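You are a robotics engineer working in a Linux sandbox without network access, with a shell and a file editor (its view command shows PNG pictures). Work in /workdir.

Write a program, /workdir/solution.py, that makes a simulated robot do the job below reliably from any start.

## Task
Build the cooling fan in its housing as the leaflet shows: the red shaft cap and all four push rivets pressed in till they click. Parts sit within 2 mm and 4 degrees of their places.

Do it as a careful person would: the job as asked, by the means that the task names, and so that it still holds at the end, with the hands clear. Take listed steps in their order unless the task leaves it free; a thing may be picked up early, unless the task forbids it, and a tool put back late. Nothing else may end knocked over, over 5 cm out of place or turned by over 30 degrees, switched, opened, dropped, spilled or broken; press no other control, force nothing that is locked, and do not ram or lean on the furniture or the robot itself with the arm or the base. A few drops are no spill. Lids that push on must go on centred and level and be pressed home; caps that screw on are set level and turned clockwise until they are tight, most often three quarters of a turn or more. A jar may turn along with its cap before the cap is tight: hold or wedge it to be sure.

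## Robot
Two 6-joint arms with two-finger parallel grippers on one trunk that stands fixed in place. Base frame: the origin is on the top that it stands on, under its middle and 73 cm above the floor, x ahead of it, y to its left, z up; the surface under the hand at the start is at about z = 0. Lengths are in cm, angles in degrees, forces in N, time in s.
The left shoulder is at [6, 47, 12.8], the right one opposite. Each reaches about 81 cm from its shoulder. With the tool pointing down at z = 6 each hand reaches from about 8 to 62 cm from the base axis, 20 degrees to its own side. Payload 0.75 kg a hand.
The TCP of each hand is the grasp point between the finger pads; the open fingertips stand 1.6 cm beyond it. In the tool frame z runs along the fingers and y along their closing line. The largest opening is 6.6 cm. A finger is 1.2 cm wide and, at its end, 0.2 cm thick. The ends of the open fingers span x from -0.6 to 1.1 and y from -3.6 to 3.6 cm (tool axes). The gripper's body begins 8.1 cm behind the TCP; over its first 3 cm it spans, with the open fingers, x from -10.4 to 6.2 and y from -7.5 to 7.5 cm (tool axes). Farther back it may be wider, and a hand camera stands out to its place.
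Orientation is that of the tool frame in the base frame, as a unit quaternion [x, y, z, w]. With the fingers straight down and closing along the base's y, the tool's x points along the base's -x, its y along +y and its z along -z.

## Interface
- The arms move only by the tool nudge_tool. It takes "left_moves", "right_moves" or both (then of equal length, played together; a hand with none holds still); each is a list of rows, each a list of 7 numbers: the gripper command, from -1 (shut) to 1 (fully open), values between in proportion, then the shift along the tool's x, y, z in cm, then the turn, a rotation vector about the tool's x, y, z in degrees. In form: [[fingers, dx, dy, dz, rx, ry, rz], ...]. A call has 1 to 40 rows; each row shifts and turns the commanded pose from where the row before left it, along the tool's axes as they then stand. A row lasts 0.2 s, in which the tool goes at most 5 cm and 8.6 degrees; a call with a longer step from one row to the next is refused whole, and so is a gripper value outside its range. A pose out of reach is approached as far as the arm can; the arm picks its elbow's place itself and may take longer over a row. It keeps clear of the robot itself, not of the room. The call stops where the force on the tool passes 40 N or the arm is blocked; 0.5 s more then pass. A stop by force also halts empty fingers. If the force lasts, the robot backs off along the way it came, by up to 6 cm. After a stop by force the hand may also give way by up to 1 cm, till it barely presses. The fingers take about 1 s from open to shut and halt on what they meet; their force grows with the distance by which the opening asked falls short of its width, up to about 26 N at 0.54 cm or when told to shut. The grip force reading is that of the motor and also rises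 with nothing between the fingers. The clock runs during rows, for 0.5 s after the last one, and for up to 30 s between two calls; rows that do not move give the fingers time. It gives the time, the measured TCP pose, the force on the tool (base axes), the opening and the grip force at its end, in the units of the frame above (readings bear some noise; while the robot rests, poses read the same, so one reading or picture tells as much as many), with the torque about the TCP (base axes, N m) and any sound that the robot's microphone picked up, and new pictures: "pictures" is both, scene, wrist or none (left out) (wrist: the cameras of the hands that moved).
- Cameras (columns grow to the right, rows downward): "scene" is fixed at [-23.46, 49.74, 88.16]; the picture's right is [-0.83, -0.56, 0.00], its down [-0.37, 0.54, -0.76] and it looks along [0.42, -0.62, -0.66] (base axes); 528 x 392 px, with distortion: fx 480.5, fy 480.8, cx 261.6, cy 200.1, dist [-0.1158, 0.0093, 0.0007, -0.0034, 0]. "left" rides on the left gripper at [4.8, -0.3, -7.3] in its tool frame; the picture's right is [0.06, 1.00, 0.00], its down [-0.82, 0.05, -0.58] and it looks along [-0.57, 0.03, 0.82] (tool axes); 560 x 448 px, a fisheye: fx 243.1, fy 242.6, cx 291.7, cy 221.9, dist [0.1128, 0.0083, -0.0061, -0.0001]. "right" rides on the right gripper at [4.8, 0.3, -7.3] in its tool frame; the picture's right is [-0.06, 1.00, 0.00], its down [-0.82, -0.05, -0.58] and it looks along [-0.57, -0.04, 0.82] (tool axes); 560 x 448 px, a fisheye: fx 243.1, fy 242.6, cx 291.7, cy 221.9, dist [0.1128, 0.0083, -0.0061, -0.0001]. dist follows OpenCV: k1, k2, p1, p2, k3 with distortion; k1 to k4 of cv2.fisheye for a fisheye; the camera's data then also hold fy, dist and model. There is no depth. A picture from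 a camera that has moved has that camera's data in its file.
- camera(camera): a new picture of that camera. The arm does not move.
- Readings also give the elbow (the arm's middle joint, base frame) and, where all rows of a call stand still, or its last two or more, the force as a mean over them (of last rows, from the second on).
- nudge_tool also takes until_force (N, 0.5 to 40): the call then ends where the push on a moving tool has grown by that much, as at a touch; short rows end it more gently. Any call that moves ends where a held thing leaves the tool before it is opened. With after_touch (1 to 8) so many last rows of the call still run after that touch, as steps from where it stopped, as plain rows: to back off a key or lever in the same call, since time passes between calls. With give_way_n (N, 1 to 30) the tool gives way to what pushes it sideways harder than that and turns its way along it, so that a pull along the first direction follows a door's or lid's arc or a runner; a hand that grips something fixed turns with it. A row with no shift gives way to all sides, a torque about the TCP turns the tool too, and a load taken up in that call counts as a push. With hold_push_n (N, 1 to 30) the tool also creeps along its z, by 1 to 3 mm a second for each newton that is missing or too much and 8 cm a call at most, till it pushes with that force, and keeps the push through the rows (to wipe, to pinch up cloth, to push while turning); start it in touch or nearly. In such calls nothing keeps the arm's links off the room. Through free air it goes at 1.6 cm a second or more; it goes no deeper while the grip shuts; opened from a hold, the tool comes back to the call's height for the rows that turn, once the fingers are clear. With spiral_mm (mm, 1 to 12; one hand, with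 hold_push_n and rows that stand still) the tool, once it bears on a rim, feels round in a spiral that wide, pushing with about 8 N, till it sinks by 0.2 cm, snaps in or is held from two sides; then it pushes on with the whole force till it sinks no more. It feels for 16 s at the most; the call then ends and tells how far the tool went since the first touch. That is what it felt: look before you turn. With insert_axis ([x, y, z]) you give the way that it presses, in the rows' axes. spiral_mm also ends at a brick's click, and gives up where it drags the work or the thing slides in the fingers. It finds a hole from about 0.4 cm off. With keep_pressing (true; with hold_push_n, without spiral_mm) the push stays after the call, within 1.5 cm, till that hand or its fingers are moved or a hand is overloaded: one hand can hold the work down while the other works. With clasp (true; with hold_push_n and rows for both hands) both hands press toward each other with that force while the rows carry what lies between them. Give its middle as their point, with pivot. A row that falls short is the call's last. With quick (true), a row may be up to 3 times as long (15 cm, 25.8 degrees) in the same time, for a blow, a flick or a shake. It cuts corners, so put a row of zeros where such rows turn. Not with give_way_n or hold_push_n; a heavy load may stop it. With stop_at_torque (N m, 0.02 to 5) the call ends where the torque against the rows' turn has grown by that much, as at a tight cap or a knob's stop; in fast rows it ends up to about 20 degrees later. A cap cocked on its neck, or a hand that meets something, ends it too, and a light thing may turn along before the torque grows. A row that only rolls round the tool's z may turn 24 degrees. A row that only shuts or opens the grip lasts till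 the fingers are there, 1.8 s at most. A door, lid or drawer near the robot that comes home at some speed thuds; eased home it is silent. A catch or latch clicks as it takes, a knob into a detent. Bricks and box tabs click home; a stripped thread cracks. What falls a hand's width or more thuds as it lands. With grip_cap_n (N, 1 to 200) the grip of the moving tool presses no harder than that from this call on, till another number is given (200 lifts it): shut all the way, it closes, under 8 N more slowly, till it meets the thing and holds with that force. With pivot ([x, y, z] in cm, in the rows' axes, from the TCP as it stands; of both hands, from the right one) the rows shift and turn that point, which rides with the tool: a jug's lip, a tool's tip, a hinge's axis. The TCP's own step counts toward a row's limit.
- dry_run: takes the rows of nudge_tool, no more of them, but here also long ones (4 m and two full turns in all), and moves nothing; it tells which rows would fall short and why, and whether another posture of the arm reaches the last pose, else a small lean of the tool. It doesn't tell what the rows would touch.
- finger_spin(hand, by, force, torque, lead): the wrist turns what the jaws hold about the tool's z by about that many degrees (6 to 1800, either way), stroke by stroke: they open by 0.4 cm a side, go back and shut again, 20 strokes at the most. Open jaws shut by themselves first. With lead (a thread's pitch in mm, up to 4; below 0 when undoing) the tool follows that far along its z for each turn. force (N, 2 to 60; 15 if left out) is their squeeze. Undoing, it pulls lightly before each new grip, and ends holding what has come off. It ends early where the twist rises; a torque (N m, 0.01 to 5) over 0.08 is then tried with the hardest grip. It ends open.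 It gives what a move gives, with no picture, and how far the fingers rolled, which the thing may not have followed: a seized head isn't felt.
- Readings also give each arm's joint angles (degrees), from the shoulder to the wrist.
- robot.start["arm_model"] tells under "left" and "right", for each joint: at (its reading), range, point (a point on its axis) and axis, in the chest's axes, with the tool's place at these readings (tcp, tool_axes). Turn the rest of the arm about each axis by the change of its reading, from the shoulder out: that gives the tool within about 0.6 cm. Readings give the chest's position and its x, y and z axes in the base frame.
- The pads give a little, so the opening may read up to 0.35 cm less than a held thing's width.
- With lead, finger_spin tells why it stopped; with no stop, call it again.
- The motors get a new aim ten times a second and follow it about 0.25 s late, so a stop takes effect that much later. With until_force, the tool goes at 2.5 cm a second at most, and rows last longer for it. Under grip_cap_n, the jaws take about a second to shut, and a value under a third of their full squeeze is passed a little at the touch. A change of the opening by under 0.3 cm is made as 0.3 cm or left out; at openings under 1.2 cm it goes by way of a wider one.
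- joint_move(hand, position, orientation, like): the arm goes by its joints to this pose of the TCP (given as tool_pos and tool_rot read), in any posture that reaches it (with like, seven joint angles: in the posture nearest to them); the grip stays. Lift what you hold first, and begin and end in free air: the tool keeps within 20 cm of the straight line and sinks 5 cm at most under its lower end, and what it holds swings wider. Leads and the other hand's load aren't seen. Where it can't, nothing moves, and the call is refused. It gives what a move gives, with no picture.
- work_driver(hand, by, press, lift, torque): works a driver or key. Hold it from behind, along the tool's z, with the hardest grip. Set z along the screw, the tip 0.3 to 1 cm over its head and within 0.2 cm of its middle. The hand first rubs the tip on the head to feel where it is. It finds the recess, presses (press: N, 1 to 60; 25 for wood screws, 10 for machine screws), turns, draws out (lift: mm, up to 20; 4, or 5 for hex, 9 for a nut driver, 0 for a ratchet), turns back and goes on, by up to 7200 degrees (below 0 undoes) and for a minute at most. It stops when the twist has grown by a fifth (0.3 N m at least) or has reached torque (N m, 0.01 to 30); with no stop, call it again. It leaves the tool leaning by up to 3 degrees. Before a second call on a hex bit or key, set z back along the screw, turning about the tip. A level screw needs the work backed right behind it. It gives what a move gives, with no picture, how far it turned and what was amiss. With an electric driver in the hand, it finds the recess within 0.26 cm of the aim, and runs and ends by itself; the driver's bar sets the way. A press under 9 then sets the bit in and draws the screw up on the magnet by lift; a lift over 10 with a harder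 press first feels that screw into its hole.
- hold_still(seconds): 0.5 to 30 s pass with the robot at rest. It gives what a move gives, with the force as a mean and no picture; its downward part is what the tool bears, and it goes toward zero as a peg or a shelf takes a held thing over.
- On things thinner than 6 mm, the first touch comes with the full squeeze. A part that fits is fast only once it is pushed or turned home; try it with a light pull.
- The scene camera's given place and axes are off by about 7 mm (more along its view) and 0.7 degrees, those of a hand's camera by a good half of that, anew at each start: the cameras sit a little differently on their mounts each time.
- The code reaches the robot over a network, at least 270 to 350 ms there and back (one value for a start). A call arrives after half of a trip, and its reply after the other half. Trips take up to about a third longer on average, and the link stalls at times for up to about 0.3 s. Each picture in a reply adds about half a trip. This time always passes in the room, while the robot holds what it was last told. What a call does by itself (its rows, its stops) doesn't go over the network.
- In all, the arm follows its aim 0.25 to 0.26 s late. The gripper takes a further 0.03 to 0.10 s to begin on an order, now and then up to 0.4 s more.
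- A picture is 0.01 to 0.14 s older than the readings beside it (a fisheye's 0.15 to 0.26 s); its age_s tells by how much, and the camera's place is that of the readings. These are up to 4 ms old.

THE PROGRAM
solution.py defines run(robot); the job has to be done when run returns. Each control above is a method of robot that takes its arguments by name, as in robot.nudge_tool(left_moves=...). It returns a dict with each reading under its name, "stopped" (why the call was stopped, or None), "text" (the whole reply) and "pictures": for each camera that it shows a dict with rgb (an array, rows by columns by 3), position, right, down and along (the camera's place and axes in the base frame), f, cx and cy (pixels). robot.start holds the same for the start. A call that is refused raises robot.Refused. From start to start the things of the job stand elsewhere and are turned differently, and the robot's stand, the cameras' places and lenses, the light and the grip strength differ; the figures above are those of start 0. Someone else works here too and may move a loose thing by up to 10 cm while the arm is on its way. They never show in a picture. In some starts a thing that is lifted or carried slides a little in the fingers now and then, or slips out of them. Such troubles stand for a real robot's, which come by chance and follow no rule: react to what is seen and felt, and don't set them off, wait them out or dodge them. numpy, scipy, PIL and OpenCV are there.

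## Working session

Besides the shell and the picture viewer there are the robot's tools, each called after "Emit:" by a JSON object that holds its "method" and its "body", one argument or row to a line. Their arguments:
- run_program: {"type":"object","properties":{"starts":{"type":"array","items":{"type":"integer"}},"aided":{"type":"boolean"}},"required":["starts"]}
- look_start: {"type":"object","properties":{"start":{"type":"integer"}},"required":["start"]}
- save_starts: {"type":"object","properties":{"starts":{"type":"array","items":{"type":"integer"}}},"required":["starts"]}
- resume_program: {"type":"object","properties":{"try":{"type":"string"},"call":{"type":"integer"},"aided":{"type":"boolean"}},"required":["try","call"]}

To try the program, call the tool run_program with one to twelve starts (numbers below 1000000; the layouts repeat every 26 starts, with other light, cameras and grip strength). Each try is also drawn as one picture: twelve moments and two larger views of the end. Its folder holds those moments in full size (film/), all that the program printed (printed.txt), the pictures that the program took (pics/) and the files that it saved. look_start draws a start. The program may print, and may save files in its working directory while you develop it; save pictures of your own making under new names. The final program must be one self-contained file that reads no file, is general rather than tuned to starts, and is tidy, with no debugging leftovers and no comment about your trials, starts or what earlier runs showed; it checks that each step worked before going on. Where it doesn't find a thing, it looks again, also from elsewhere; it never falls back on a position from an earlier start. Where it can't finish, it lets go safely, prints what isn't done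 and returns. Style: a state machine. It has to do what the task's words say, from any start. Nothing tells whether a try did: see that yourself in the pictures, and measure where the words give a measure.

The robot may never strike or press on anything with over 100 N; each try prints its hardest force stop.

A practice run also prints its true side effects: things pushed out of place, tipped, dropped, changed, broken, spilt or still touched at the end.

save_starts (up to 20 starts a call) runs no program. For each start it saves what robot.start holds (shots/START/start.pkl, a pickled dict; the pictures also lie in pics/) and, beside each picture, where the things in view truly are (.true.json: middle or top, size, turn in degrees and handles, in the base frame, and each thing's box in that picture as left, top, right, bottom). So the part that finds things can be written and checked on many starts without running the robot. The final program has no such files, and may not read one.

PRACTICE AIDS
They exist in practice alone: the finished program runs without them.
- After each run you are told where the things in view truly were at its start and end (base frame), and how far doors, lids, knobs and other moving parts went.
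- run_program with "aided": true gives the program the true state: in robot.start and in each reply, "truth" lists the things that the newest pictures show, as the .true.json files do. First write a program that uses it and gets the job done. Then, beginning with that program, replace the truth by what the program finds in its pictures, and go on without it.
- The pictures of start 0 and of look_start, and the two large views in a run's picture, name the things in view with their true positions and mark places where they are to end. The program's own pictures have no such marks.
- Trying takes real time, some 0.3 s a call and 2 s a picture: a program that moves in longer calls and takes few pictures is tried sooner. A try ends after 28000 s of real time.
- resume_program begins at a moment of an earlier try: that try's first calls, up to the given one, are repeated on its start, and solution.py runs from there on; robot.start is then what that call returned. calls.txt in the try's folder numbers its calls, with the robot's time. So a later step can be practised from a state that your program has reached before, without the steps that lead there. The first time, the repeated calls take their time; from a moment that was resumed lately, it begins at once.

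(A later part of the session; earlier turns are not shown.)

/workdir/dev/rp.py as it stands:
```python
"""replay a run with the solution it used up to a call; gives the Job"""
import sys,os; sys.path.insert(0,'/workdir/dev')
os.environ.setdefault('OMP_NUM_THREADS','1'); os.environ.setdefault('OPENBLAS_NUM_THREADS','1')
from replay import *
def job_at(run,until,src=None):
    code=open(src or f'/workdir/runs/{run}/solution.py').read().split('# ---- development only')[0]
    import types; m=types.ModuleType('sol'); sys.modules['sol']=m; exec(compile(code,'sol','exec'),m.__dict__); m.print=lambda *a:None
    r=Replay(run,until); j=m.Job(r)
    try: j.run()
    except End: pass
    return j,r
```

```bash
cd /workdir; cat src/20_picture.py; cat src/30_models.py
```

```text
# ---------------------------------------------------------------------------
# Pictures, and fitting edge models to them
# ---------------------------------------------------------------------------

GREY, BLUE, RED, CREAM = range(4)
CHANNEL_MIX = np.array([[1 / 3, 1 / 3, 1 / 3], [-1, 0, 1], [1, -1, 0], [2.0, -0.5, -0.5]], np.float32)
POINT, TANGENT, OUTWARD, SIGN, CHANNEL = slice(0, 3), slice(3, 6), slice(6, 9), 9, 10


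class View:
    """One fisheye picture of the right hand's camera."""

    def __init__(self, picture, opening):
        self.rgb = np.asarray(picture["rgb"])
        self.focal = np.array([picture["f"], picture["fy"]])
        self.centre = np.array([picture["cx"], picture["cy"]])
        self.distortion = np.asarray(picture["dist"])
        axes = np.column_stack([picture["right"], picture["down"], picture["along"]])
        self.read_pose = pose(Rotation.from_matrix(axes).as_matrix(), picture["position"])
        self.opening = opening
        self.camera = self.read_pose
        self.size = np.array(self.rgb.shape[1::-1])
        rows, columns = np.indices(self.rgb.shape[:2])
        radius = np.hypot(columns - self.centre[0], rows - self.centre[1])
        self.blind = (radius > 1.15 * self.focal[0]) | (rows < 3) | (rows >= self.size[1] - 3)
        self.blind |= (columns < 3) | (columns >= self.size[0] - 3)
        self.hidden = self.blind.copy()
        self.colour = self._balanced(~self.blind & (rows < 0.45 * self.size[1]))
        self.channels = np.moveaxis(self.colour @ CHANNEL_MIX.T, -1, 0).copy()
        self.channels[CREAM] -= 4 * np.maximum(-self.channels[BLUE] - 0.3 * self.channels[GREY], 0)

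    def _balanced(self, region):
        """The picture scaled so that its plain grey surfaces read (1, 1, 1)."""
        colour = cv2.GaussianBlur(self.rgb.astype(np.float32), (0, 0), 0.7)
        sample = colour[region][::5]
        level = sample.mean(1)
        plain = np.ptp(sample, axis=1) < 0.35 * level
        if plain.sum() > 200:
            sample, level = sample[plain], level[plain]
        return colour / np.maximum(np.median(sample[level >= np.median(level)], axis=0), 1)

    def pixels(self, points):
        """Picture positions of points given in the camera's frame."""
        aside = np.hypot(points[..., 0], points[..., 1]) + 1e-9
        angle = np.arctan2(aside, points[..., 2])
        bent = angle * np.polyval(np.r_[self.distortion[3::-1], 1], np.minimum(angle, 1.5) ** 2)
        return points[..., :2] * (bent / aside)[..., None] * self.focal + self.centre

    def project(self, points):
        return self.pixels(carry(inverse(self.camera), points))

    def indices(self, pixels):
        index = np.clip(np.round(pixels), 0, self.size - 1).astype(int)
        return index[..., 1], index[..., 0]

    def sees(self, points):
        return ~self.hidden[self.indices(self.project(points))]

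    def cover(self, pixels, margin=3):
        """Mark a polygon of the picture as hidden."""
        mask = np.zeros(self.hidden.shape, np.uint8)
        outline = [np.round(pixels).astype(np.int32)]
        cv2.fillPoly(mask, outline, 1)
        cv2.polylines(mask, outline, True, 1, 2 * margin + 1)
        self.hidden = self.hidden | (mask > 0)

    def plan(self, grid):
        """The colours at a grid of points, and which of the points are in sight."""
        pixels = self.project(grid).astype(np.float32)
        colour = cv2.remap(self.colour, pixels[..., 0], pixels[..., 1], cv2.INTER_LINEAR)
        return colour, ~self.hidden[self.indices(pixels)]


def edges(points, tangents, outwards, sign, channel):
    """Edge samples. sign: +1 where the channel rises outward, -1 where it falls, 0 for either."""
    count = len(points)
    return np.c_[points, np.broadcast_to(tangents, (count, 3)), np.broadcast_to(outwards, (count, 3)),
                 np.full(count, sign), np.full(count, channel)]


def ring(radius, z, count, sign, channel=GREY, centre=(0, 0)):
    angles = (np.arange(count) + 0.5) * 2 * np.pi / count
    out = np.c_[np.cos(angles), np.sin(angles), 0 * angles]
    return edges(out * radius + [*centre, z], np.cross(Z, out), out, sign, channel)


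def segment(start, end, outward, count, sign, channel=GREY):
    start, end = np.asarray(start, float), np.asarray(end, float)
    along = (np.arange(count)[:, None] + 0.5) / count
    return edges(start + (end - start) * along, unit(end - start), outward, sign, channel)


def moved(model, a):
    rotation = a[:3, :3].T
    return np.c_[carry(a, model[:, POINT]), model[:, TANGENT] @ rotation, model[:, OUTWARD] @ rotation, model[:, SIGN:]]


def fourfold(*parts):
    return np.vstack([moved(np.vstack(parts), turn(Z * 90 * k)) for k in range(4)])


def traced(view, model, mask):
    """Pixels and outward normals of edges given in the camera's frame, and which are in sight."""
    at = view.pixels(model[:, POINT])
    along = unit(view.pixels(model[:, POINT] + 0.01 * model[:, TANGENT]) - at)
    normal = along[:, ::-1] * [1, -1]
    outward = view.pixels(model[:, POINT] + 0.01 * model[:, OUTWARD]) - at
    normal *= np.where((normal * outward).sum(1) < 0, -1, 1)[:, None]
    return at, normal, ~mask[view.indices(at)]


def profiles(view, model, at, normal, offsets):
    """Contrast across each edge, in its expected sense, at the offsets along its normal."""
    spread = normal[:, ::-1] * [1, -1]
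    step = offsets[1] - offsets[0]
    wider = np.r_[offsets[0] - step, offsets, offsets[-1] + step]
    where = (at[:, None, None] + normal[:, None, None] * wider[None, :, None, None]
             + spread[:, None, None] * np.array([-1.0, 0.0, 1.0])[None, None, :, None])
    channel = np.broadcast_to(model[:, CHANNEL, None, None], where.shape[:-1])
    values = ndimage.map_coordinates(view.channels, [channel, where[..., 1], where[..., 0]], order=1, mode="nearest")
    level = ndimage.map_coordinates(view.channels[GREY], [at[:, 1], at[:, 0]], order=1, mode="nearest")
    values = values.mean(2)
    slope = (values[:, 2:] - values[:, :-2]) / (2 * step) / (0.3 + 0.7 * level[:, None])
    return np.where(model[:, SIGN, None] == 0, np.abs(slope), slope * model[:, SIGN, None])


def edge_offsets(view, model, at, normal, reach):
    """Distance in pixels from each edge sample to its match in the picture, and the match's contrast."""
    offsets = np.arange(-reach - 0.5, reach + 0.51, 0.5)
    slope = profiles(view, model, at, normal, offsets)
    before, here, after = slope[:, :-2], slope[:, 1:-1], slope[:, 2:]
    appeal = np.where((here > before) & (here >= after), np.sqrt(np.maximum(here, 0)), 0)
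    best = (appeal * np.exp(-0.5 * (offsets[1:-1] / reach) ** 2)).argmax(1)
    pick = np.arange(len(model)), best
    bend = np.minimum(before[pick] - 2 * here[pick] + after[pick], -1e-9)
    fine = np.clip(0.25 * (before[pick] - after[pick]) / bend, -0.25, 0.25)
    return offsets[1:-1][best] + fine, appeal[pick] ** 2


class Fit:
    """A fitted pose, how well the picture fixes it, and how many of the edges in sight agree."""

    def __init__(self, where, information, matched, in_sight):
        self.pose = where
        self.information = information
        self.matched = matched
        self.missed = in_sight - matched
        self.share = matched / max(in_sight, 1)
        self.merit = matched * self.share

    def good(self, share, matched):
        return self.share >= share and self.matched >= matched


def fit_pose(views, model, start, spread, reaches=(4, 3, 2, 2), prior=None, cameras=None, unmasked=False, stray=0.01):
    """Pose that lays a model's edges on the pictures.

    model(view, eye) gives the edges in sight from the point eye of its own frame; spread is how far the
    pose is expected to lie from prior (x, y, z, and turns about them); cameras replaces the views' poses;
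    stray is by how many pixels each picture may disagree with the others.
    """
    prior = start if prior is None else prior
    cameras = cameras or [view.camera for view in views]
    stiffness = np.diag(1 / np.r_[spread, np.full(2 * len(views), stray)] ** 2)
    where, strays = start, np.zeros((len(views), 2))
    for reach in reaches:
        rows, misses, trust = [], [], []
        for view, camera, own, off in zip(views, cameras, np.eye(len(views)), strays):
            local = inverse(camera) @ where
            seen = moved(model(view, inverse(local)[:3, 3]), local)
            at, normal, clear = traced(view, seen, view.blind if unmasked else view.hidden)
            seen, at, normal = seen[clear], at[clear], normal[clear]
            miss, contrast = edge_offsets(view, seen, at + off, normal, reach)
            pull = np.stack([((view.pixels(seen[:, POINT] + 0.01 * axis) - at) * normal).sum(1) / 0.01
                             for axis in (X, Y, Z)], 1) @ camera[:3, :3].T
            lever = carry(camera, seen[:, POINT]) - where[:3, 3]
            rows.append(np.c_[pull, np.radians(np.cross(lever, pull)), np.kron(own, normal)])
            misses.append(miss)
            trust.append(np.clip((contrast - 0.008) / 0.03, 0, 1))
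        rows, misses, trust = np.vstack(rows), np.concatenate(misses), np.concatenate(trust)
        step, drawback = np.zeros(len(stiffness)), stiffness @ np.r_[difference(where, prior), strays.ravel()]
        for scale in (0.6 * reach, 0.4 * reach, 0.3 * reach, 0.3 * reach):
            weights = trust / (1 + ((misses - rows @ step) / scale) ** 2) ** 2 / 0.5
            information = rows.T @ (rows * weights[:, None])
            step = np.linalg.solve(information + stiffness, rows.T @ (weights * misses) - drawback)
        where, strays = displaced(where, step[:6]), strays + step[6:].reshape(-1, 2)
    matched = np.sum((trust > 0.15) & (np.abs(misses - rows @ step) < 0.8))
    return Fit(where, information[:6, :6], int(matched), len(misses))


def best_guesses(view, model, guesses, window, count=3, camera=None, unmasked=False):
    """Slide each guessed pose along x and y, by up to window pixels; the poses whose edges lie best."""
    camera = view.camera if camera is None else camera
    smooth = [cv2.GaussianBlur(channel, (0, 0), 1.0) for channel in view.channels]
    scale = 1 / (0.3 + 0.7 * smooth[GREY])
    slopes = np.array([np.stack(np.gradient(channel)[::-1], -1) * scale[..., None] for channel in smooth])
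    mask = view.blind if unmasked else view.hidden
    steps = np.arange(-window, window + 0.1, 1.0 if window <= 8 else 2.0)
    slides = np.stack(np.meshgrid(steps, steps), -1).reshape(-1, 2)
    found = []
    for guess in guesses:
        local = inverse(camera) @ guess
        seen = moved(model(view, inverse(local)[:3, 3]), local)
        at, normal, _ = traced(view, seen, mask)
        index = view.indices(at + slides[:, None])
        slope = (slopes[(seen[:, CHANNEL].astype(int),) + index] * normal).sum(-1)
        slope = np.where(seen[:, SIGN] == 0, 0.5 * np.abs(slope), slope * seen[:, SIGN])
        scores = (np.tanh(slope / 0.04) * ~mask[index]).sum(1) / np.sqrt(len(seen))
        middle = seen[:, POINT].mean(0)
        rate = np.stack([view.pixels(middle + 0.01 * axis) - view.pixels(middle) for axis in camera[:2, :3]], 1) / 0.01
        found.append((scores.max(), shift(*np.linalg.solve(rate, slides[scores.argmax()])) @ guess))
    return [guess for _, guess in sorted(found, key=lambda item: -item[0])[:count]]


# ---------------------------------------------------------------------------
# Shapes of the parts and of the fingers
# ---------------------------------------------------------------------------

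HOUSING_HALF = 6.2
HOUSING_TOP = 3.77
BORE_RADIUS = 5.72
HOLE_OFFSET = 5.25
SHAFT_TOP = 4.2
ROTOR_SEAT = 1.0                            # heights of the parts' undersides in the finished fan
CAP_SEAT = 3.55
GUARD_SEAT = 3.48
RIVET_SEAT = 4.05

ROTOR_RADIUS = 5.37
HUB_RADIUS = 2.1
HUB_TOP = 2.4
BLADE_TOP = 1.47
BLADES = 7

GUARD_RADIUS = 5.7
GUARD_TOP = 1.55
EAR_TOP = 0.55
KNOB_RADIUS = 1.7
KNOB_TOP = 2.7

CAP_RADIUS = 0.8
CAP_TOP = 1.1

FLANGE_RADIUS = 0.66
FLANGE_TOP = 0.17
HEAD_RADIUS = 0.61
HEAD_TOP = 0.9
SHANK_RADIUS = 0.225
SHANK_LENGTH = 1.18


def sight_radius(model, eye, z):
    """How far from the axis each edge's line of sight passes through the height z."""
    points = model[:, POINT]
    crossing = points + (eye - points) * ((z - points[:, 2]) / (eye[2] - points[:, 2]))[:, None]
    return np.hypot(crossing[:, 0], crossing[:, 1])


def screened(model, eye, cylinders, beyond=0.0):
    """Whose line of sight meets one of the (radius, low, high) cylinders; with beyond = 1, also behind the edge."""
    points = model[:, POINT]
    ray = eye - points
    nearest = -(points[:, :2] * ray[:, :2]).sum(1) / ((ray[:, :2] ** 2).sum(1) + 1e-9)
    hit = np.zeros(len(model), bool)
    for radius, low, high in cylinders:
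        ends = np.sort((np.array([low + 0.02, high - 0.02]) - points[:, 2:]) / (ray[:, 2:] + 1e-9), axis=1)
        first, last = np.maximum(ends[:, 0], -beyond), np.minimum(ends[:, 1], 1)
        closest = points[:, :2] + ray[:, :2] * np.clip(nearest, first, last)[:, None]
        hit |= (first < last) & (np.linalg.norm(closest, axis=1) < radius - 0.02)
    return hit


def facing(model, eye):
    """Cosine by which each edge's outward side faces the eye."""
    return (model[:, OUTWARD] * unit(eye - model[:, POINT])).sum(1)


def rim(radius, z, count, up, sign, channel):
    """The ring at the upper (up = 1) or lower (up = -1) end of a cylinder."""
    model = ring(radius, z, count, sign, channel)
    model[:, OUTWARD] = unit(model[:, OUTWARD] + up * Z)
    return model


def flanks(eye, lower, upper, count, sign, channel):
    """The two outline edges of a round body between two (radius, z) points of its profile."""
    toward = unit(eye * [1, 1, 0])
    lean = min(lower[0] / max(np.hypot(eye[0], eye[1]), 1e-6), 1.0)
    sides = [toward * lean + side * np.cross(Z, toward) * np.sqrt(1 - lean ** 2) for side in (1, -1)]
    return np.vstack([segment(out * lower[0] + Z * lower[1], out * upper[0] + Z * upper[1], out, count, sign, channel)
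                      for out in sides])


def finger_corners(opening):
    """The near and far inner corners of the +y fingertip, and the two outline edges that run back from it."""
    inner = TIP + Y * opening / 2
    return (inner + X * TIP_HALF_WIDTH, inner - X * TIP_HALF_WIDTH,
            np.array([0.199, 0.443, -1.0]), np.array([-0.352, 0.097, -1.0]))


def finger_edges(view, eye):
    near, far, outer, inner = finger_corners(view.opening)
    back = near + Y * TIP_THICKNESS
    one = np.vstack([segment(near - 0.15 * X, far + 0.15 * X, -Y, 6, 1),
                     segment(far + 0.2 * inner, far + 4.0 * inner, -Y, 20, 1),
                     segment(back + 0.15 * outer, back + 2.6 * outer, Z, 20, 1)])
    return np.vstack([one, moved(one, pose(np.diag([1, -1, 1])))])


def finger_outlines(opening):
    """For each finger, tool-frame points along the border of what it hides from the camera."""
    near, far, outer, inner = finger_corners(opening)
    back = near + Y * TIP_THICKNESS
    shoulder = back + 3.6 * outer
    border = np.vstack([shoulder + np.outer([30, 12, 8, 5, 3, 1.5], Y), back + np.outer(np.linspace(3.6, 0, 5), outer),
                        near, far + np.outer(np.linspace(0, 13, 9), inner), far + 13 * inner + 30 * Y])
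    return border, border * [1, -1, 1]


HOUSING_SIDES = fourfold(segment([HOUSING_HALF, -4.3, HOUSING_TOP], [HOUSING_HALF, 4.3, HOUSING_TOP], X, 18, 0))
HOUSING_HOLES = fourfold(ring(0.21, HOUSING_TOP, 10, 1, centre=(HOLE_OFFSET, HOLE_OFFSET)))
HOUSING_FEET = fourfold(segment([HOUSING_HALF, -5.6, 0], [HOUSING_HALF, 5.6, 0], X, 14, 0))
BORE_RIM = ring(BORE_RADIUS, HOUSING_TOP, 84, 1)
BORE_INSIDE = np.vstack([ring(BORE_RADIUS, 0, 48, 0), ring(1.85, 0.8, 24, -1, RED)])


def outer_edges(view, eye):
    """The housing's sides, in sight whatever has been put into it."""
    return np.vstack([HOUSING_SIDES, HOUSING_FEET[facing(HOUSING_FEET, eye) > 0.15]])


def frame_edges(view, eye):
    """The housing without what the rotor hides of it."""
    return np.vstack([outer_edges(view, eye), HOUSING_HOLES, BORE_RIM])


def housing_edges(view, eye):
    inside = BORE_INSIDE[sight_radius(BORE_INSIDE, eye, HOUSING_TOP) < BORE_RADIUS - 0.2]
    return np.vstack([frame_edges(view, eye), inside])


def blade_edge(radius, angle, z, side):
    """An edge of a blade: its tip (side 0), or the edge that leads (1) or trails (-1)."""
    out = np.c_[np.cos(np.radians(angle)), np.sin(np.radians(angle)), 0 * angle]
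    points = out * np.reshape(radius, (-1, 1)) + Z * np.reshape(z, (-1, 1))
    return edges(points, unit(np.gradient(points, axis=0)), side * np.cross(Z, out) if side else out, 1, GREY)


def blade_outlines():
    across, inward = np.linspace(0.08, 0.92, 9), np.linspace(0.06, 0.5, 4)
    radius, sweep = ROTOR_RADIUS - 3.37 * inward, -16.8 * inward + 5.4 * inward ** 2
    blade = np.vstack([blade_edge(ROTOR_RADIUS, -39.2 * across, BLADE_TOP - 1.12 * across - 0.16 * across ** 2, 0),
                       blade_edge(radius, sweep, BLADE_TOP, 1), blade_edge(radius, sweep - 39.2, 0.19, -1)])
    return np.vstack([moved(blade, turn(Z * 360 * k / BLADES)) for k in range(BLADES)])


BLADE_EDGES = blade_outlines()
HUB_RIM = ring(HUB_RADIUS, HUB_TOP, 40, 0)
HUB_BORE = ring(0.41, HUB_TOP, 20, 1)


def rotor_edges(view, eye):
    return np.vstack([HUB_RIM, HUB_BORE, BLADE_EDGES[~screened(BLADE_EDGES, eye, [(HUB_RADIUS + 0.1, 0, HUB_TOP)])]])


def hub_edges(view, eye):
    """What stands out of the rotor in the dark of the housing."""
    return HUB_RIM


def ear_outlines():
    shoulder = [7.42, 0.93, EAR_TOP]
    half = np.vstack([segment([6.0, 0.66, EAR_TOP], shoulder, Y, 5, -1, BLUE),
                      segment(shoulder, [8.35, 0, EAR_TOP], unit(X + Y), 4, -1, BLUE)])
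    ear = moved(np.vstack([half, moved(half, pose(np.diag([1, -1, 1])))]), turn(Z * 45))
    return fourfold(ear, ring(0.26, EAR_TOP, 8, 1, centre=(HOLE_OFFSET, HOLE_OFFSET)))


EAR_EDGES = ear_outlines()
GUARD_RIM = ring(GUARD_RADIUS, GUARD_TOP, 64, -1, BLUE)
SPOKE = np.vstack([segment([2.4, 0.13 * side, GUARD_TOP], [5.3, 0.13 * side, GUARD_TOP], Y * side, 4, -1)
                   for side in (1, -1)])
GRILLE_EDGES = np.vstack([fourfold(SPOKE, moved(SPOKE, turn(Z * 45))), ring(5.43, GUARD_TOP, 32, 1, BLUE),
                          ring(KNOB_RADIUS, KNOB_TOP, 28, -1)])


def guard_edges(view, eye):
    return np.vstack([EAR_EDGES[~screened(EAR_EDGES, eye, [(GUARD_RADIUS + 0.1, 0, GUARD_TOP)])],
                      GUARD_RIM[facing(GUARD_RIM, eye) < 0.1],
                      GRILLE_EDGES[~screened(GRILLE_EDGES, eye, [(KNOB_RADIUS, GUARD_TOP, KNOB_TOP)])]])


def guarded_edges(view, eye):
    """The housing with the guard on it."""
    return moved(guard_edges(view, eye - Z * GUARD_SEAT), shift(z=GUARD_SEAT))


CAP_RIMS = np.vstack([rim(CAP_RADIUS - 0.01, 0.02, 32, -1, -1, RED), rim(CAP_RADIUS - 0.03, CAP_TOP - 0.03, 32, 1, -1, RED)])
CAP_BORE = ring(0.42, 0, 20, 1, RED)


def cap_edges(view, eye):
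    outline = CAP_RIMS[~screened(CAP_RIMS, eye, [(CAP_RADIUS - 0.02, 0.02, CAP_TOP - 0.03)], 1)]
    sides = flanks(eye, (CAP_RADIUS, 0.1), (CAP_RADIUS, CAP_TOP - 0.1), 4, -1, RED)
    return np.vstack([outline, sides, CAP_BORE] if unit(eye)[2] < -0.3 else [outline, sides])


RIVET_BODY = [(FLANGE_RADIUS, 0, FLANGE_TOP), (HEAD_RADIUS - 0.03, 0, HEAD_TOP - 0.04), (SHANK_RADIUS, -0.87, 0)]
FLANGE_UNDERSIDE = rim(FLANGE_RADIUS, 0, 24, -1, 0, CREAM)
HEAD_RIMS = np.vstack([rim(FLANGE_RADIUS, FLANGE_TOP, 24, 1, -1, CREAM),
                       rim(HEAD_RADIUS - 0.03, HEAD_TOP - 0.04, 24, 1, -1, CREAM)])


def rivet_edges(view, eye):
    sides = np.vstack([flanks(eye, (HEAD_RADIUS, FLANGE_TOP + 0.05), (HEAD_RADIUS, HEAD_TOP - 0.1), 5, -1, CREAM),
                       flanks(eye, (SHANK_RADIUS, -0.87), (SHANK_RADIUS, -0.05), 6, -1, CREAM),
                       flanks(eye, (0.08, -SHANK_LENGTH), (SHANK_RADIUS, -0.87), 3, -1, CREAM)])
    return np.vstack([FLANGE_UNDERSIDE[~screened(FLANGE_UNDERSIDE, eye, RIVET_BODY, float(eye[2] > -1.5))],
                      HEAD_RIMS[~screened(HEAD_RIMS, eye, RIVET_BODY, 1)], sides[~screened(sides, eye, RIVET_BODY)]])


HEAD_FACE = ring(HEAD_RADIUS - 0.03, HEAD_TOP - 0.03, 40, -1)


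def head_edges(view, eye):
    """The far rim of an upright rivet's head, which stands out against whatever is behind it."""
    return HEAD_FACE[HEAD_FACE[:, OUTWARD] @ unit(eye * [1, 1, 0]) < 0.3]
```

```bash
cd /workdir; cat dev/at.py dev/hunts.py dev/sw2.py; cat dev/trace.py; ls runs/021_start38 | head -30; ls runs/021_start38/pics | wc -l
```

```text
"""pictures of a run with the calibration of that run"""
exec(open('/workdir/dev/lib.py').read())
import rp
def cal_of(run):
    fn=f'/workdir/runs/{run}/cal2.pkl'
    if not os.path.exists(fn):
        n=max(int(l.split()[0]) for l in open(f'/workdir/runs/{run}/out.txt') if ' CHOOSE rotor' in l)
        j,r=rp.job_at(run,n); c=j.calibration; pickle.dump((c.given_mount,c.mount,c.offsets,j.fan),open(fn,'wb'))
    g,m,o,fan=pickle.load(open(fn,'rb')); c=Calibration(ARM,g); c.mount=m; c.offsets=o; return c,fan
_L={}
def view_at(run,call):
    if run not in _L: _L.clear(); _L[run]=full_log(run)
    o=_L[run][call][2]; return cal_of(run)[0].place(View(o['pictures']['right'],o['right_grip_width']))
def sights(run):
    import re
    for l in open(f'/workdir/runs/{run}/out.txt'):
        m=re.match(r'  search (\d+) rivet_edges (\d+) ([\d.]+) at \[(.*?)\] tilt (\d+)',l)
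        if m: yield int(m[1]),float(m[3]),np.array(m[4].split(),float),int(m[5])
exec(open('/workdir/dev/lib.py').read())
PARTS={p.name:p for p in STEPS}
_L={}
def hunt_case(run,k):
    h=pickle.load(open(f'/workdir/runs/{run}/hunt{k:02d}.pkl','rb'))
    if run not in _L: _L.clear(); _L[run]=full_log(run)
    c=Calibration(ARM,h['cal'][0]); c.mount,c.offsets=h['cal'][1:]
    pics=[o for _,_,o in _L[run][:h['calls']+1] if 'right' in o.get('pictures',{})][-h['n']:]
    h['views']=[c.place(View(o['pictures']['right'],o['right_grip_width'])) for o in pics]
    S=[]
    for d in h['solids']: s=Solid.__new__(Solid); s.__dict__.update(d); S.append(s)
    h['solids']=S; h['part']=PARTS[h['part']]; h['c']=c; return h
if __name__=='__main__' and len(sys.argv)>1 and sys.argv[1]=='list':
    for f in sorted(glob.glob('/workdir/runs/019*/hunt*.pkl')):
        h=pickle.load(open(f,'rb')); d=h['centre']-h['fan'][:2,3]
        t=[(p,t) for p,t in h['true'] if np.linalg.norm(p[:2]-d)<11 and not (abs(p[2]-4)<.2 and t<3 and h['part']=='push rivet')]
        print(f.split('/')[-2][9:],f[-6:-4],h['part'].split()[-1][:3],h['calls'],d.round(),' '.join('(%.1f %.1f %.1f|%d)'%(*p,a) for p,a in t)[:110])
exec(open('/workdir/dev/hunts.py').read())
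for a in sys.argv[1:]:
    r,ks=a.split(':')
    for k in ks.split(','):
        h=hunt_case(r.replace('s','_start'),int(k)); S=h['solids']; t0=time.time()
        screens=[s for s in S if s.bore or s.top==0 or s.top==PAD_LOAD_TOP]; supports=[s for s in S if s.top!=0]
        if 'supports' in h:
            supports=[]
            for d in h['supports']: s=Solid.__new__(Solid); s.__dict__.update(d); supports.append(s)
        L=[]
        for f in hunt(h['part'],h['views'],h['centre'],screens,supports)[:4]:
            p=carry(f.pose,Z*h['part'].middle); q=p-h['fan'][:3,3]; d,t=min([(np.linalg.norm(q-u),t) for u,t in h['true']]+[(9,0)])
            if f.share>.45: L.append('%.2f/%d z%.1f t%d'%(f.share,f.matched,q[2],angle_between(f.pose[:3,2],Z))+(' *%d'%t if d<1.3 else ''))
        print(r,k,h['part'].name[-3:],'%.0fs'%(time.time()-t0),' | '.join(L),flush=True)


def _trace():
    G = globals(); ctx = {}
    def where(): return len(ctx['r'].log) - 1
    def f2(f): return '%d %.2f' % (f.matched, f.share)
    def wrap(owner, name, after, before=None):
        f = owner[name] if isinstance(owner, dict) else getattr(owner, name)
        def g(*a, **k):
            pre = before(*a, **k) if before else None
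            out = f(*a, **k); after(out, pre, *a, **k); return out
        if isinstance(owner, dict): owner[name] = g
        else: setattr(owner, name, g)
    seen = []
    def truth():
        for t in ctx['r'].truth or []:
            key = (t['name'], *t['centre'], t['yaw'], t['tilt'])
            if t['name'] == 'fan housing': ctx['fan'] = placed(*t['centre'][:2], 0, t['yaw'])
            if not any(o[0] == key[0] and np.linalg.norm(np.subtract(o[1:4], key[1:4])) < .25 and abs(wrapped(o[4] - key[4])) < 3 and abs(o[5] - key[5]) < 2 for o in seen):
                seen.append(key)
                if t['name'].split()[-1] in ('housing', 'rotor', 'guard', 'cap', 'rivet') or where() > 80: say('   T', *key, t['foot_top_z'])
    def to_cal():
        j = ctx['j']; d = wrapped(heading(j.fan[:3, 0]) - heading(ctx['fan'][:3, 0]), 90)
        return shift(*j.fan[:3, 3]) @ turn(Z * d) @ shift(*-ctx['fan'][:3, 3])
    for st in State:
        if st is State.DONE: continue
        def mk(st, f):
            def g(s):
                ctx['j'] = s; ctx['st'] = st; say(where(), st.name, s.part.name if s.part else '', 't=%.0f' % s.hand.reply['t'])
                if 'inject' in G: inject(s, st)
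                try: return f(s)
                except Trouble as e: say('  !! TROUBLE', where(), str(e)[:70], '| width', s.hand.width, '|', [l[:40] for l in sound(s.hand)]); raise
                except ValueError: say('  !! TROUBLE Error', traceback.format_exc()); raise
                finally: truth()
            return g
        setattr(Job, st.name.lower(), mk(st, getattr(Job, st.name.lower())))
    def hunted(fits, t0, part, views, centre, solids, supports):
        j = ctx['j']; say('  hunt', where(), 'lead', centre - j.fan[:2, 3], 'cpu %.0f' % (time.process_time() - t0))
        for f in fits[:4]:
            if f.share > .4: say('    fit', f2(f), carry(f.pose, Z * part.middle) - j.fan[:3, 3], 'tilt %.0f' % angle_between(f.pose[:3, 2], Z), 'fitted' * j.is_fitted_rivet(f.pose))
        true = {}
        for _, _, o in ctx['r'].log[-22:]:
            for t in o.get('truth') or []:
                if t['name'].endswith(part.name) and 'fan' in ctx: true[tuple(t['centre'])] = (carry(to_cal(), t['centre']) - j.fan[:3, 3], t['tilt'])
        say('    true', *['%s %d' % t for t in true.values() if np.linalg.norm(t[0][:2] + j.fan[:2, 3] - centre) < 16 or part is not RIVET])
        n = len([f for f in os.listdir('.') if f.startswith('hunt')])
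        pickle.dump(dict(part=part.name, calls=where(), centre=centre, fan=j.fan, true=list(true.values()), solids=[vars(s) for s in solids], supports=[vars(s) for s in supports], cal=(j.calibration.given_mount, j.calibration.mount, j.calibration.offsets), n=len(views)), open('hunt%02d.pkl' % n, 'wb'))
    wrap(G, 'hunt', hunted, lambda *a: time.process_time())
    def sound(h): return [l for l in h.reply['text'].split('\n') if not l.startswith(('left', 'right', 'chest', 't:'))]
    wrap(Job, 'travel', lambda i, p, s, tools, costs, *a: ctx['st'].name in ('SURVEY', 'CALIBRATE', 'REVISIT', 'SEEK') or say('  go', where(), s.hand.joints.round(), 'cost %.2f/%.2f' % (costs[i], np.min(costs)), 'miss', difference(s.hand.tool, tools[i])[:3]))
    wrap(Hand, 'can_follow', lambda ok, p, h, path: ok or say('  dry_run:', ctx['r'].log[-1][2]['text'][:200]))
    wrap(Calibration, 'learn_fingers', lambda ok, p, c, v: say('  fingers', ok, difference(c.mount, c.given_mount)))
    wrap(Calibration, '_solve', lambda o, p, c, h: (o[1] > 4 or len(c.sightings) == 9) and say('  solve', len(c.sightings), '%.1f' % o[1], c.offsets, o[0][:2, 3]))
    wrap(Job, 'find_fan', lambda o, p, s, v: say('  fan', o, o and (s.fan[:2, 3], round(heading(s.fan[:3, 0])))))
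    wrap(Job, 'find_loose', lambda o, p, s, part, *a: say('  found', part.name, ['%.1f %.1f %d/%d %.2f' % (*t.place[:2, 3], heading(t.place[:3, 0]), t.tilt, t.share) for t in o]))
    wrap(Job, 'map', lambda o, p, s: say('  boards', ['%.1f %.1f' % (*b.where[:2, 3],) for b in s.boards], 'boxes', ['%.1f %.1f %.1f %.1f' % (*inverse(b.to_local)[:2, 3], *b.core) for b in s.boxes]))
    def srch(f, p, views, model, guesses, *a):
        if ctx['st'].name in ('CHECK',) or (ctx['st'].name == 'CALIBRATE' and f.share < .8):
            say('  search', where(), model.__name__, f2(f), 'at', f.pose[:3, 3], 'd', difference(f.pose, guesses[len(guesses) // 2]))
    wrap(G, 'search', srch)
    wrap(Thing, 'sight', lambda f, p, t, v: say('  search', where(), t.part.edges.__name__, f2(f), 'at', f.pose[:3, 3], 'tilt %.0f' % angle_between(f.pose[:3, 2], Z), 'd', difference(f.pose, t.pose)[:3], 'flat' * int(t.flat)))
    def fp(f, *a, **k): ctx.setdefault('fits', []).append(f)
    wrap(G, 'fit_pose', fp)
    wrap(Job, 'fit_fan', lambda f, p, s, v, m: say('  fit_fan', where(), f2(f), difference(f.pose, s.fan)))
    wrap(Job, 'fit_held', lambda o, p, s, v: say('  held', where(), [f2(f) for f in ctx['fits'][-2:]], difference(s.held, p), 'w', s.hand.width), lambda s, v: s.held.copy())
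    wrap(Hand, 'settle', lambda o, n, h, target, point=TIP, **k: say('  settled', where() - n, carry(h.tool, point) - carry(target, point), difference(h.tool, target)[3:]), lambda *a, **k: where())
    def gl(o, p, h, target, pace=1.0, free=True):
        j = ctx['j']
        if ctx['st'].name == 'GRASP' and j.held is None and abs(h.support) > 4: say('  down', where(), carry(h.tool, TIP) - carry(target, TIP), h.reply['right_ft_force'])
        if not free and j.held is not None: say('  lower', where(), '%.2f' % (carry(target, j.nose) - carry(j.goal, j.nose))[2], carry(h.tool, j.nose) - carry(j.goal, j.nose), h.reply['right_ft_force'], *sound(h))
    wrap(Hand, 'glide', gl)
    def br(o, p, h, start, force, point):
        j = ctx['j']; say('  bear', force, carry(h.tool, point) - (carry(j.goal, point) if j.held is not None else 0), h.reply['right_ft_force'], *sound(h))
    wrap(Hand, 'bear', br)
    wrap(Job, 'freeing_slide', lambda o, p, s, g, c: say('  slide', o, 'cost %.1f' % c))
    wrap(Hand, 'grip', lambda o, p, h, op: op == 0 and say('  grip', where(), h.width, h.reply['right_grasp_force']))
    def body(r):
        ctx['r'] = r; t = time.process_time(); Job(r).run(); say('END', where(), 'cpu %.0f' % (time.process_time() - t))
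    return recorded(body)
run = _trace()
calls.txt
film
film.png
out.txt
pics
printed.txt
solution.py
120
```

```bash
cd /workdir; cat dev/lib.py dev/replay.py dev/rp.py dev/ev.py dev/summ.py dev/recorder.py build.py
```

```text
import glob,pickle,os,json,time,sys
os.environ.setdefault('OMP_NUM_THREADS','1'); os.environ.setdefault('OPENBLAS_NUM_THREADS','1')
exec(''.join(open(f).read() for f in sorted(glob.glob('/workdir/src/[0-8]*.py'))))
np.set_printoptions(precision=2,suppress=True,linewidth=170)
def rpose(o,h='right'): return pose(Rotation.from_quat(o[h+'_tool_rot']).as_matrix(),o[h+'_tool_pos'])
def load(run):
    log=pickle.load(open(f'/workdir/runs/{run}/log.pkl','rb')); out=[]; last=None
    for n,k,o in log:
        if 'right_tool_pos' in o: last=o
        if 'right' in o.get('pictures',{}):
            c=View(o['pictures']['right'],last['right_grip_width']); c.rd=last; out.append(c)
    return out,log
def overlay(view,model,where,camera=None,sc=2,half=None,gamma=.75,txt=''):
    local=inverse(view.camera if camera is None else camera)@where; E=moved(model(view,inverse(local)[:3,3]),local); at,n,ok=traced(view,E,view.hidden)
    miss,con=edge_offsets(view,E,at,n,2)
    im=cv2.resize((255*np.clip(view.rgb[:,:,::-1]/255.,0,1)**gamma).astype(np.uint8),None,fx=sc,fy=sc,interpolation=cv2.INTER_CUBIC)
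    for u,o,m,c in zip(at,ok,miss,con):
        x,y=np.round((u+.5)*sc-1).astype(int)
        if 0<=x<im.shape[1] and 0<=y<im.shape[0]: im[y:y+2,x:x+2]=(0,255,255) if not o else (0,255,0) if abs(m)<.8 and c>.0125 else (0,0,255)
    if half:
        c=(at.min(0)+at.max(0))/2*sc; h=int(half*sc); im=np.pad(im,((h,h),(h,h),(0,0))); x,y=np.clip(c.astype(int),0,np.array(im.shape[1::-1])-2*h); im=im[y:y+2*h,x:x+2*h].copy()
    cv2.putText(im,txt,(3,12),0,.45,(0,255,255),1)
    return im
def sheet(ims,cols,fn='/tmp/a.png'):
    h=max(i.shape[0] for i in ims);w=max(i.shape[1] for i in ims)
    ims=[np.pad(i,((0,h-i.shape[0]),(0,w-i.shape[1]),(0,0))) for i in ims]
    while len(ims)%cols: ims.append(np.zeros_like(ims[0]))
    cv2.imwrite(fn,np.vstack([np.hstack(ims[i:i+cols]) for i in range(0,len(ims),cols)]))
ARM=Arm([6,-47,12.8])
def cal0():
    g,m,o=pickle.load(open('/workdir/dev/cal_006_start0.pkl','rb')); c=Calibration(ARM,g); c.mount=m; c.offsets=o; return c
def byname(run,cal):
    views,_=load(run); names=sorted(f[-13:-10] for f in glob.glob(f'/workdir/runs/{run}/pics/*_right.png'))
    return {n:cal.place(v) for n,v in zip(names,views)}
def shapefit(views,make,p0,where,sd,spread=(1,1,.05,.1,.1,5),reaches=(5,4,3,2,2,2),own=(.04,.04,.04,.1,.1,.1),signs=True):
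    """joint fit of shape parameters p, a common pose and small per-view corrections"""
    p=np.array(p0,float); n=len(p); x=np.r_[p,np.zeros(6+6*len(views))]
    def local(x,i): return inverse(views[i].camera)@displaced(displaced(where,x[n:n+6]),x[n+6+6*i:n+12+6*i])
    for reach in reaches:
        data=[]
        for i,v in enumerate(views):
            L=local(x,i); eye=inverse(L)[:3,3]; E,keep=make(x[:n],eye); E=moved(E,L); at,nr,ok=traced(v,E,v.hidden); ok&=keep
            m,c=edge_offsets(v,E,at,nr,reach); w=np.clip((c-.008)/.03,0,1)*ok
            data.append((eye,at+nr*m[:,None],nr,np.sqrt(w)))
        def res(x):
            r=[(x[:n]-p)/sd,x[n:n+6]/spread,x[n+6:]/np.tile(own,len(views))]
            for i,(eye,t,nr,w) in enumerate(data):
                r.append(w*((views[i].pixels(carry(local(x,i),make(x[:n],eye)[0][:,POINT]))-t)*nr).sum(1)/.5)
            return np.concatenate(r)
        x=least_squares(res,x,loss='cauchy',f_scale=reach*.5,max_nfev=8).x
    return x[:n],[views[i].camera@local(x,i) for i in range(len(views))]

sys.path.insert(0,'/workdir/dev')
from replay import full_log
def survey_data(run,first=5,count=8):
    log=full_log(run); g,m,o,toCal=pickle.load(open(f'/workdir/runs/{run}/cal.pkl','rb')); c=Calibration(ARM,g); c.mount=m; c.offsets=o
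    views=[];truth={}
    for n,k,r in log:
        if 'right' in r.get('pictures',{}): v=c.place(View(r['pictures']['right'],r['right_grip_width'])); v.file=r['file']; views.append(v)
        for t in r.get('truth') or []: truth[(t['name'],tuple(t['centre']))]=t
    T=[(t['name'],toCal@placed(*t['centre'],t['yaw']),t) for t in truth.values()]
    return c,views,T
"""offline replay of a run's own solution.py:  ns,robot=replay(run)"""
import pickle,glob,os,sys,cv2,numpy as np
class Refused(Exception): pass
class End(BaseException): pass
def full_log(run):
    d=f'/workdir/runs/{run}'; log=pickle.load(open(d+'/log.pkl','rb')); files=sorted(glob.glob(d+'/pics/*_right.png'),key=lambda f:int(os.path.basename(f).split('_')[0])); k=0
    n=sum('right' in o.get('pictures',{}) for _,_,o in log); files=files[len(files)-n:]
    for name,kw,o in log:
        if 'right' in o.get('pictures',{}):
            o['pictures']['right']['rgb']=cv2.imread(files[k])[:,:,::-1].copy(); o['file']=files[k]; k+=1
    return log
class Replay:
    Refused=Refused
    def __init__(s,run,until=10**9): s.log=full_log(run); s.start=s.log[0][2]; s.n=0; s.until=until
    def __getattr__(s,name):
        def call(**k):
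            s.n+=1
            if s.n>=len(s.log) or s.n>s.until: raise End()
            nm,kw,o=s.log[s.n]
            if nm!=name: print('DIVERGED at',s.n,nm,name); raise End()
            if 'refused' in o: raise Refused(o['refused'])
            return o
        return call
def namespace(path):
    import types
    m=types.ModuleType('sol'); sys.modules['sol']=m; exec(compile(open(path).read(),path,'exec'),m.__dict__); return m
"""replay a run with the solution it used up to a call; gives the Job"""
import sys,os; sys.path.insert(0,'/workdir/dev')
os.environ.setdefault('OMP_NUM_THREADS','1'); os.environ.setdefault('OPENBLAS_NUM_THREADS','1')
from replay import *
def job_at(run,until,src=None):
    code=open(src or f'/workdir/runs/{run}/solution.py').read().split('# ---- development only')[0]
    import types; m=types.ModuleType('sol'); sys.modules['sol']=m; exec(compile(code,'sol','exec'),m.__dict__); m.print=lambda *a:None
    r=Replay(run,until); j=m.Job(r)
    try: j.run()
    except End: pass
    return j,r
"""events round troubles: ev.py run [from] [to]"""
import sys,re
lo,hi=int(sys.argv[2]) if len(sys.argv)>2 else 0,int(sys.argv[3]) if len(sys.argv)>3 else 10**6
n=0; pat=sys.argv[4] if len(sys.argv)>4 else 'TROUBLE|hunt|    fit|    true|  grip|APPROACH.*xx|search.*tilt|  down'
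for l in open(f'/workdir/runs/{sys.argv[1]}/out.txt'):
    m=re.match(r'(\d+) [A-Z]',l)
    if m: n=int(m.group(1))
    if lo<=n<=hi and re.search(pat,l): print(re.sub(r'\s+',' ',l.replace('[ ','['))[:150])
"""short summary of runs:  summ.py 016"""
import sys,glob,re,collections,numpy as np
for d in sorted(glob.glob(f'/workdir/runs/{sys.argv[1]}_start*'),key=lambda d:int(d.split('start')[-1])):
    L=open(d+'/out.txt').read().split('\n'); st=collections.Counter(l.split()[1] for l in L if re.match(r'\d+ [A-Z]',l)); cur=''; m=collections.defaultdict(list); snaps=[]
    for l in L:
        if re.match(r'\d+ [A-Z]',l): cur=l.split()[1]
        w=l.split()
        if l.startswith('  search') and cur in('APPROACH','CHECK'): m[cur[0].lower()+'_'+w[2][:3]].append(float(w[4]))
        if l.startswith('  fit_fan') and cur=='ALIGN': m['fan'].append(float(w[3])); m['fanN'].append(int(w[2]))
        if l.startswith('  held'): m['held'].append(max(map(float,re.findall(r" ([\d.]+)'",l))))
        if l.startswith('  bear') and 'snap' in l: snaps.append(w[1])
    extra={k:st[k] for k,n in dict(SURVEY=1,CALIBRATE=1,SEEK=0,ALIGN=7,PUSH_HOME=0,RECOVER=0,LEARN_FINGERS=1).items() if st[k]!=n}
    print(d.split('/')[-1],L[-2][:20],open(d+'/printed.txt').read().strip().split('\n')[-1][:50],extra,'snap',','.join(snaps),' '.join('%s %.2f'%(k,min(v)) for k,v in sorted(m.items())))
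    for l in L:
        if 'injected' not in l and 'TROUBLE' in l or 'dry_run' in l or 'Error' in l or 'REFUSED' in l: print('    ',l[:230])


# ---- development only ----
import pickle, time, traceback, sys, os
np.set_printoptions(precision=2, suppress=True, linewidth=200)
_OUT = []
def say(*a):
    with open('out.txt', 'a') as f:
        print(*a, file=f)
class Recorder:
    def __init__(s, robot):
        s._r = robot; s.Refused = robot.Refused; s.start = robot.start; s.log = [('start', None, s._slim(robot.start))]; s.truth = {}
        s._note(robot.start)
    def _note(s, o):
        if o.get('truth'): s.truth = o['truth']
    def _slim(s, o):
        o = dict(o); o['pictures'] = {k: {a: b for a, b in p.items() if a != 'rgb'} for k, p in o.get('pictures', {}).items()}
        return o
    def __getattr__(s, name):
        f = getattr(s._r, name)
        def call(**k):
            try: o = f(**k)
            except s.Refused as e:
                s.log.append((name, k, {'refused': str(e)})); say('REFUSED', name, e); raise
            s.log.append((name, k, s._slim(o))); s._note(o)
            return o
        return call
    def save(s):
        pickle.dump(s.log, open('log.pkl', 'wb'))
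def recorded(body):
    def run(robot):
        r = Recorder(robot)
        try: body(r)
        except Exception:
            say(traceback.format_exc()); print('EXCEPTION', traceback.format_exc()[-300:])
        finally: r.save()
    return run
import glob,sys
s=''.join(open(f).read() for f in sorted(glob.glob('/workdir/src/*.py')))
for f in sys.argv[1:]: s+=open(f'/workdir/dev/{f}.py').read()
compile(s,'solution.py','exec'); open('/workdir/solution.py','w').write(s); print(len(s.split('\n')),'lines')
```

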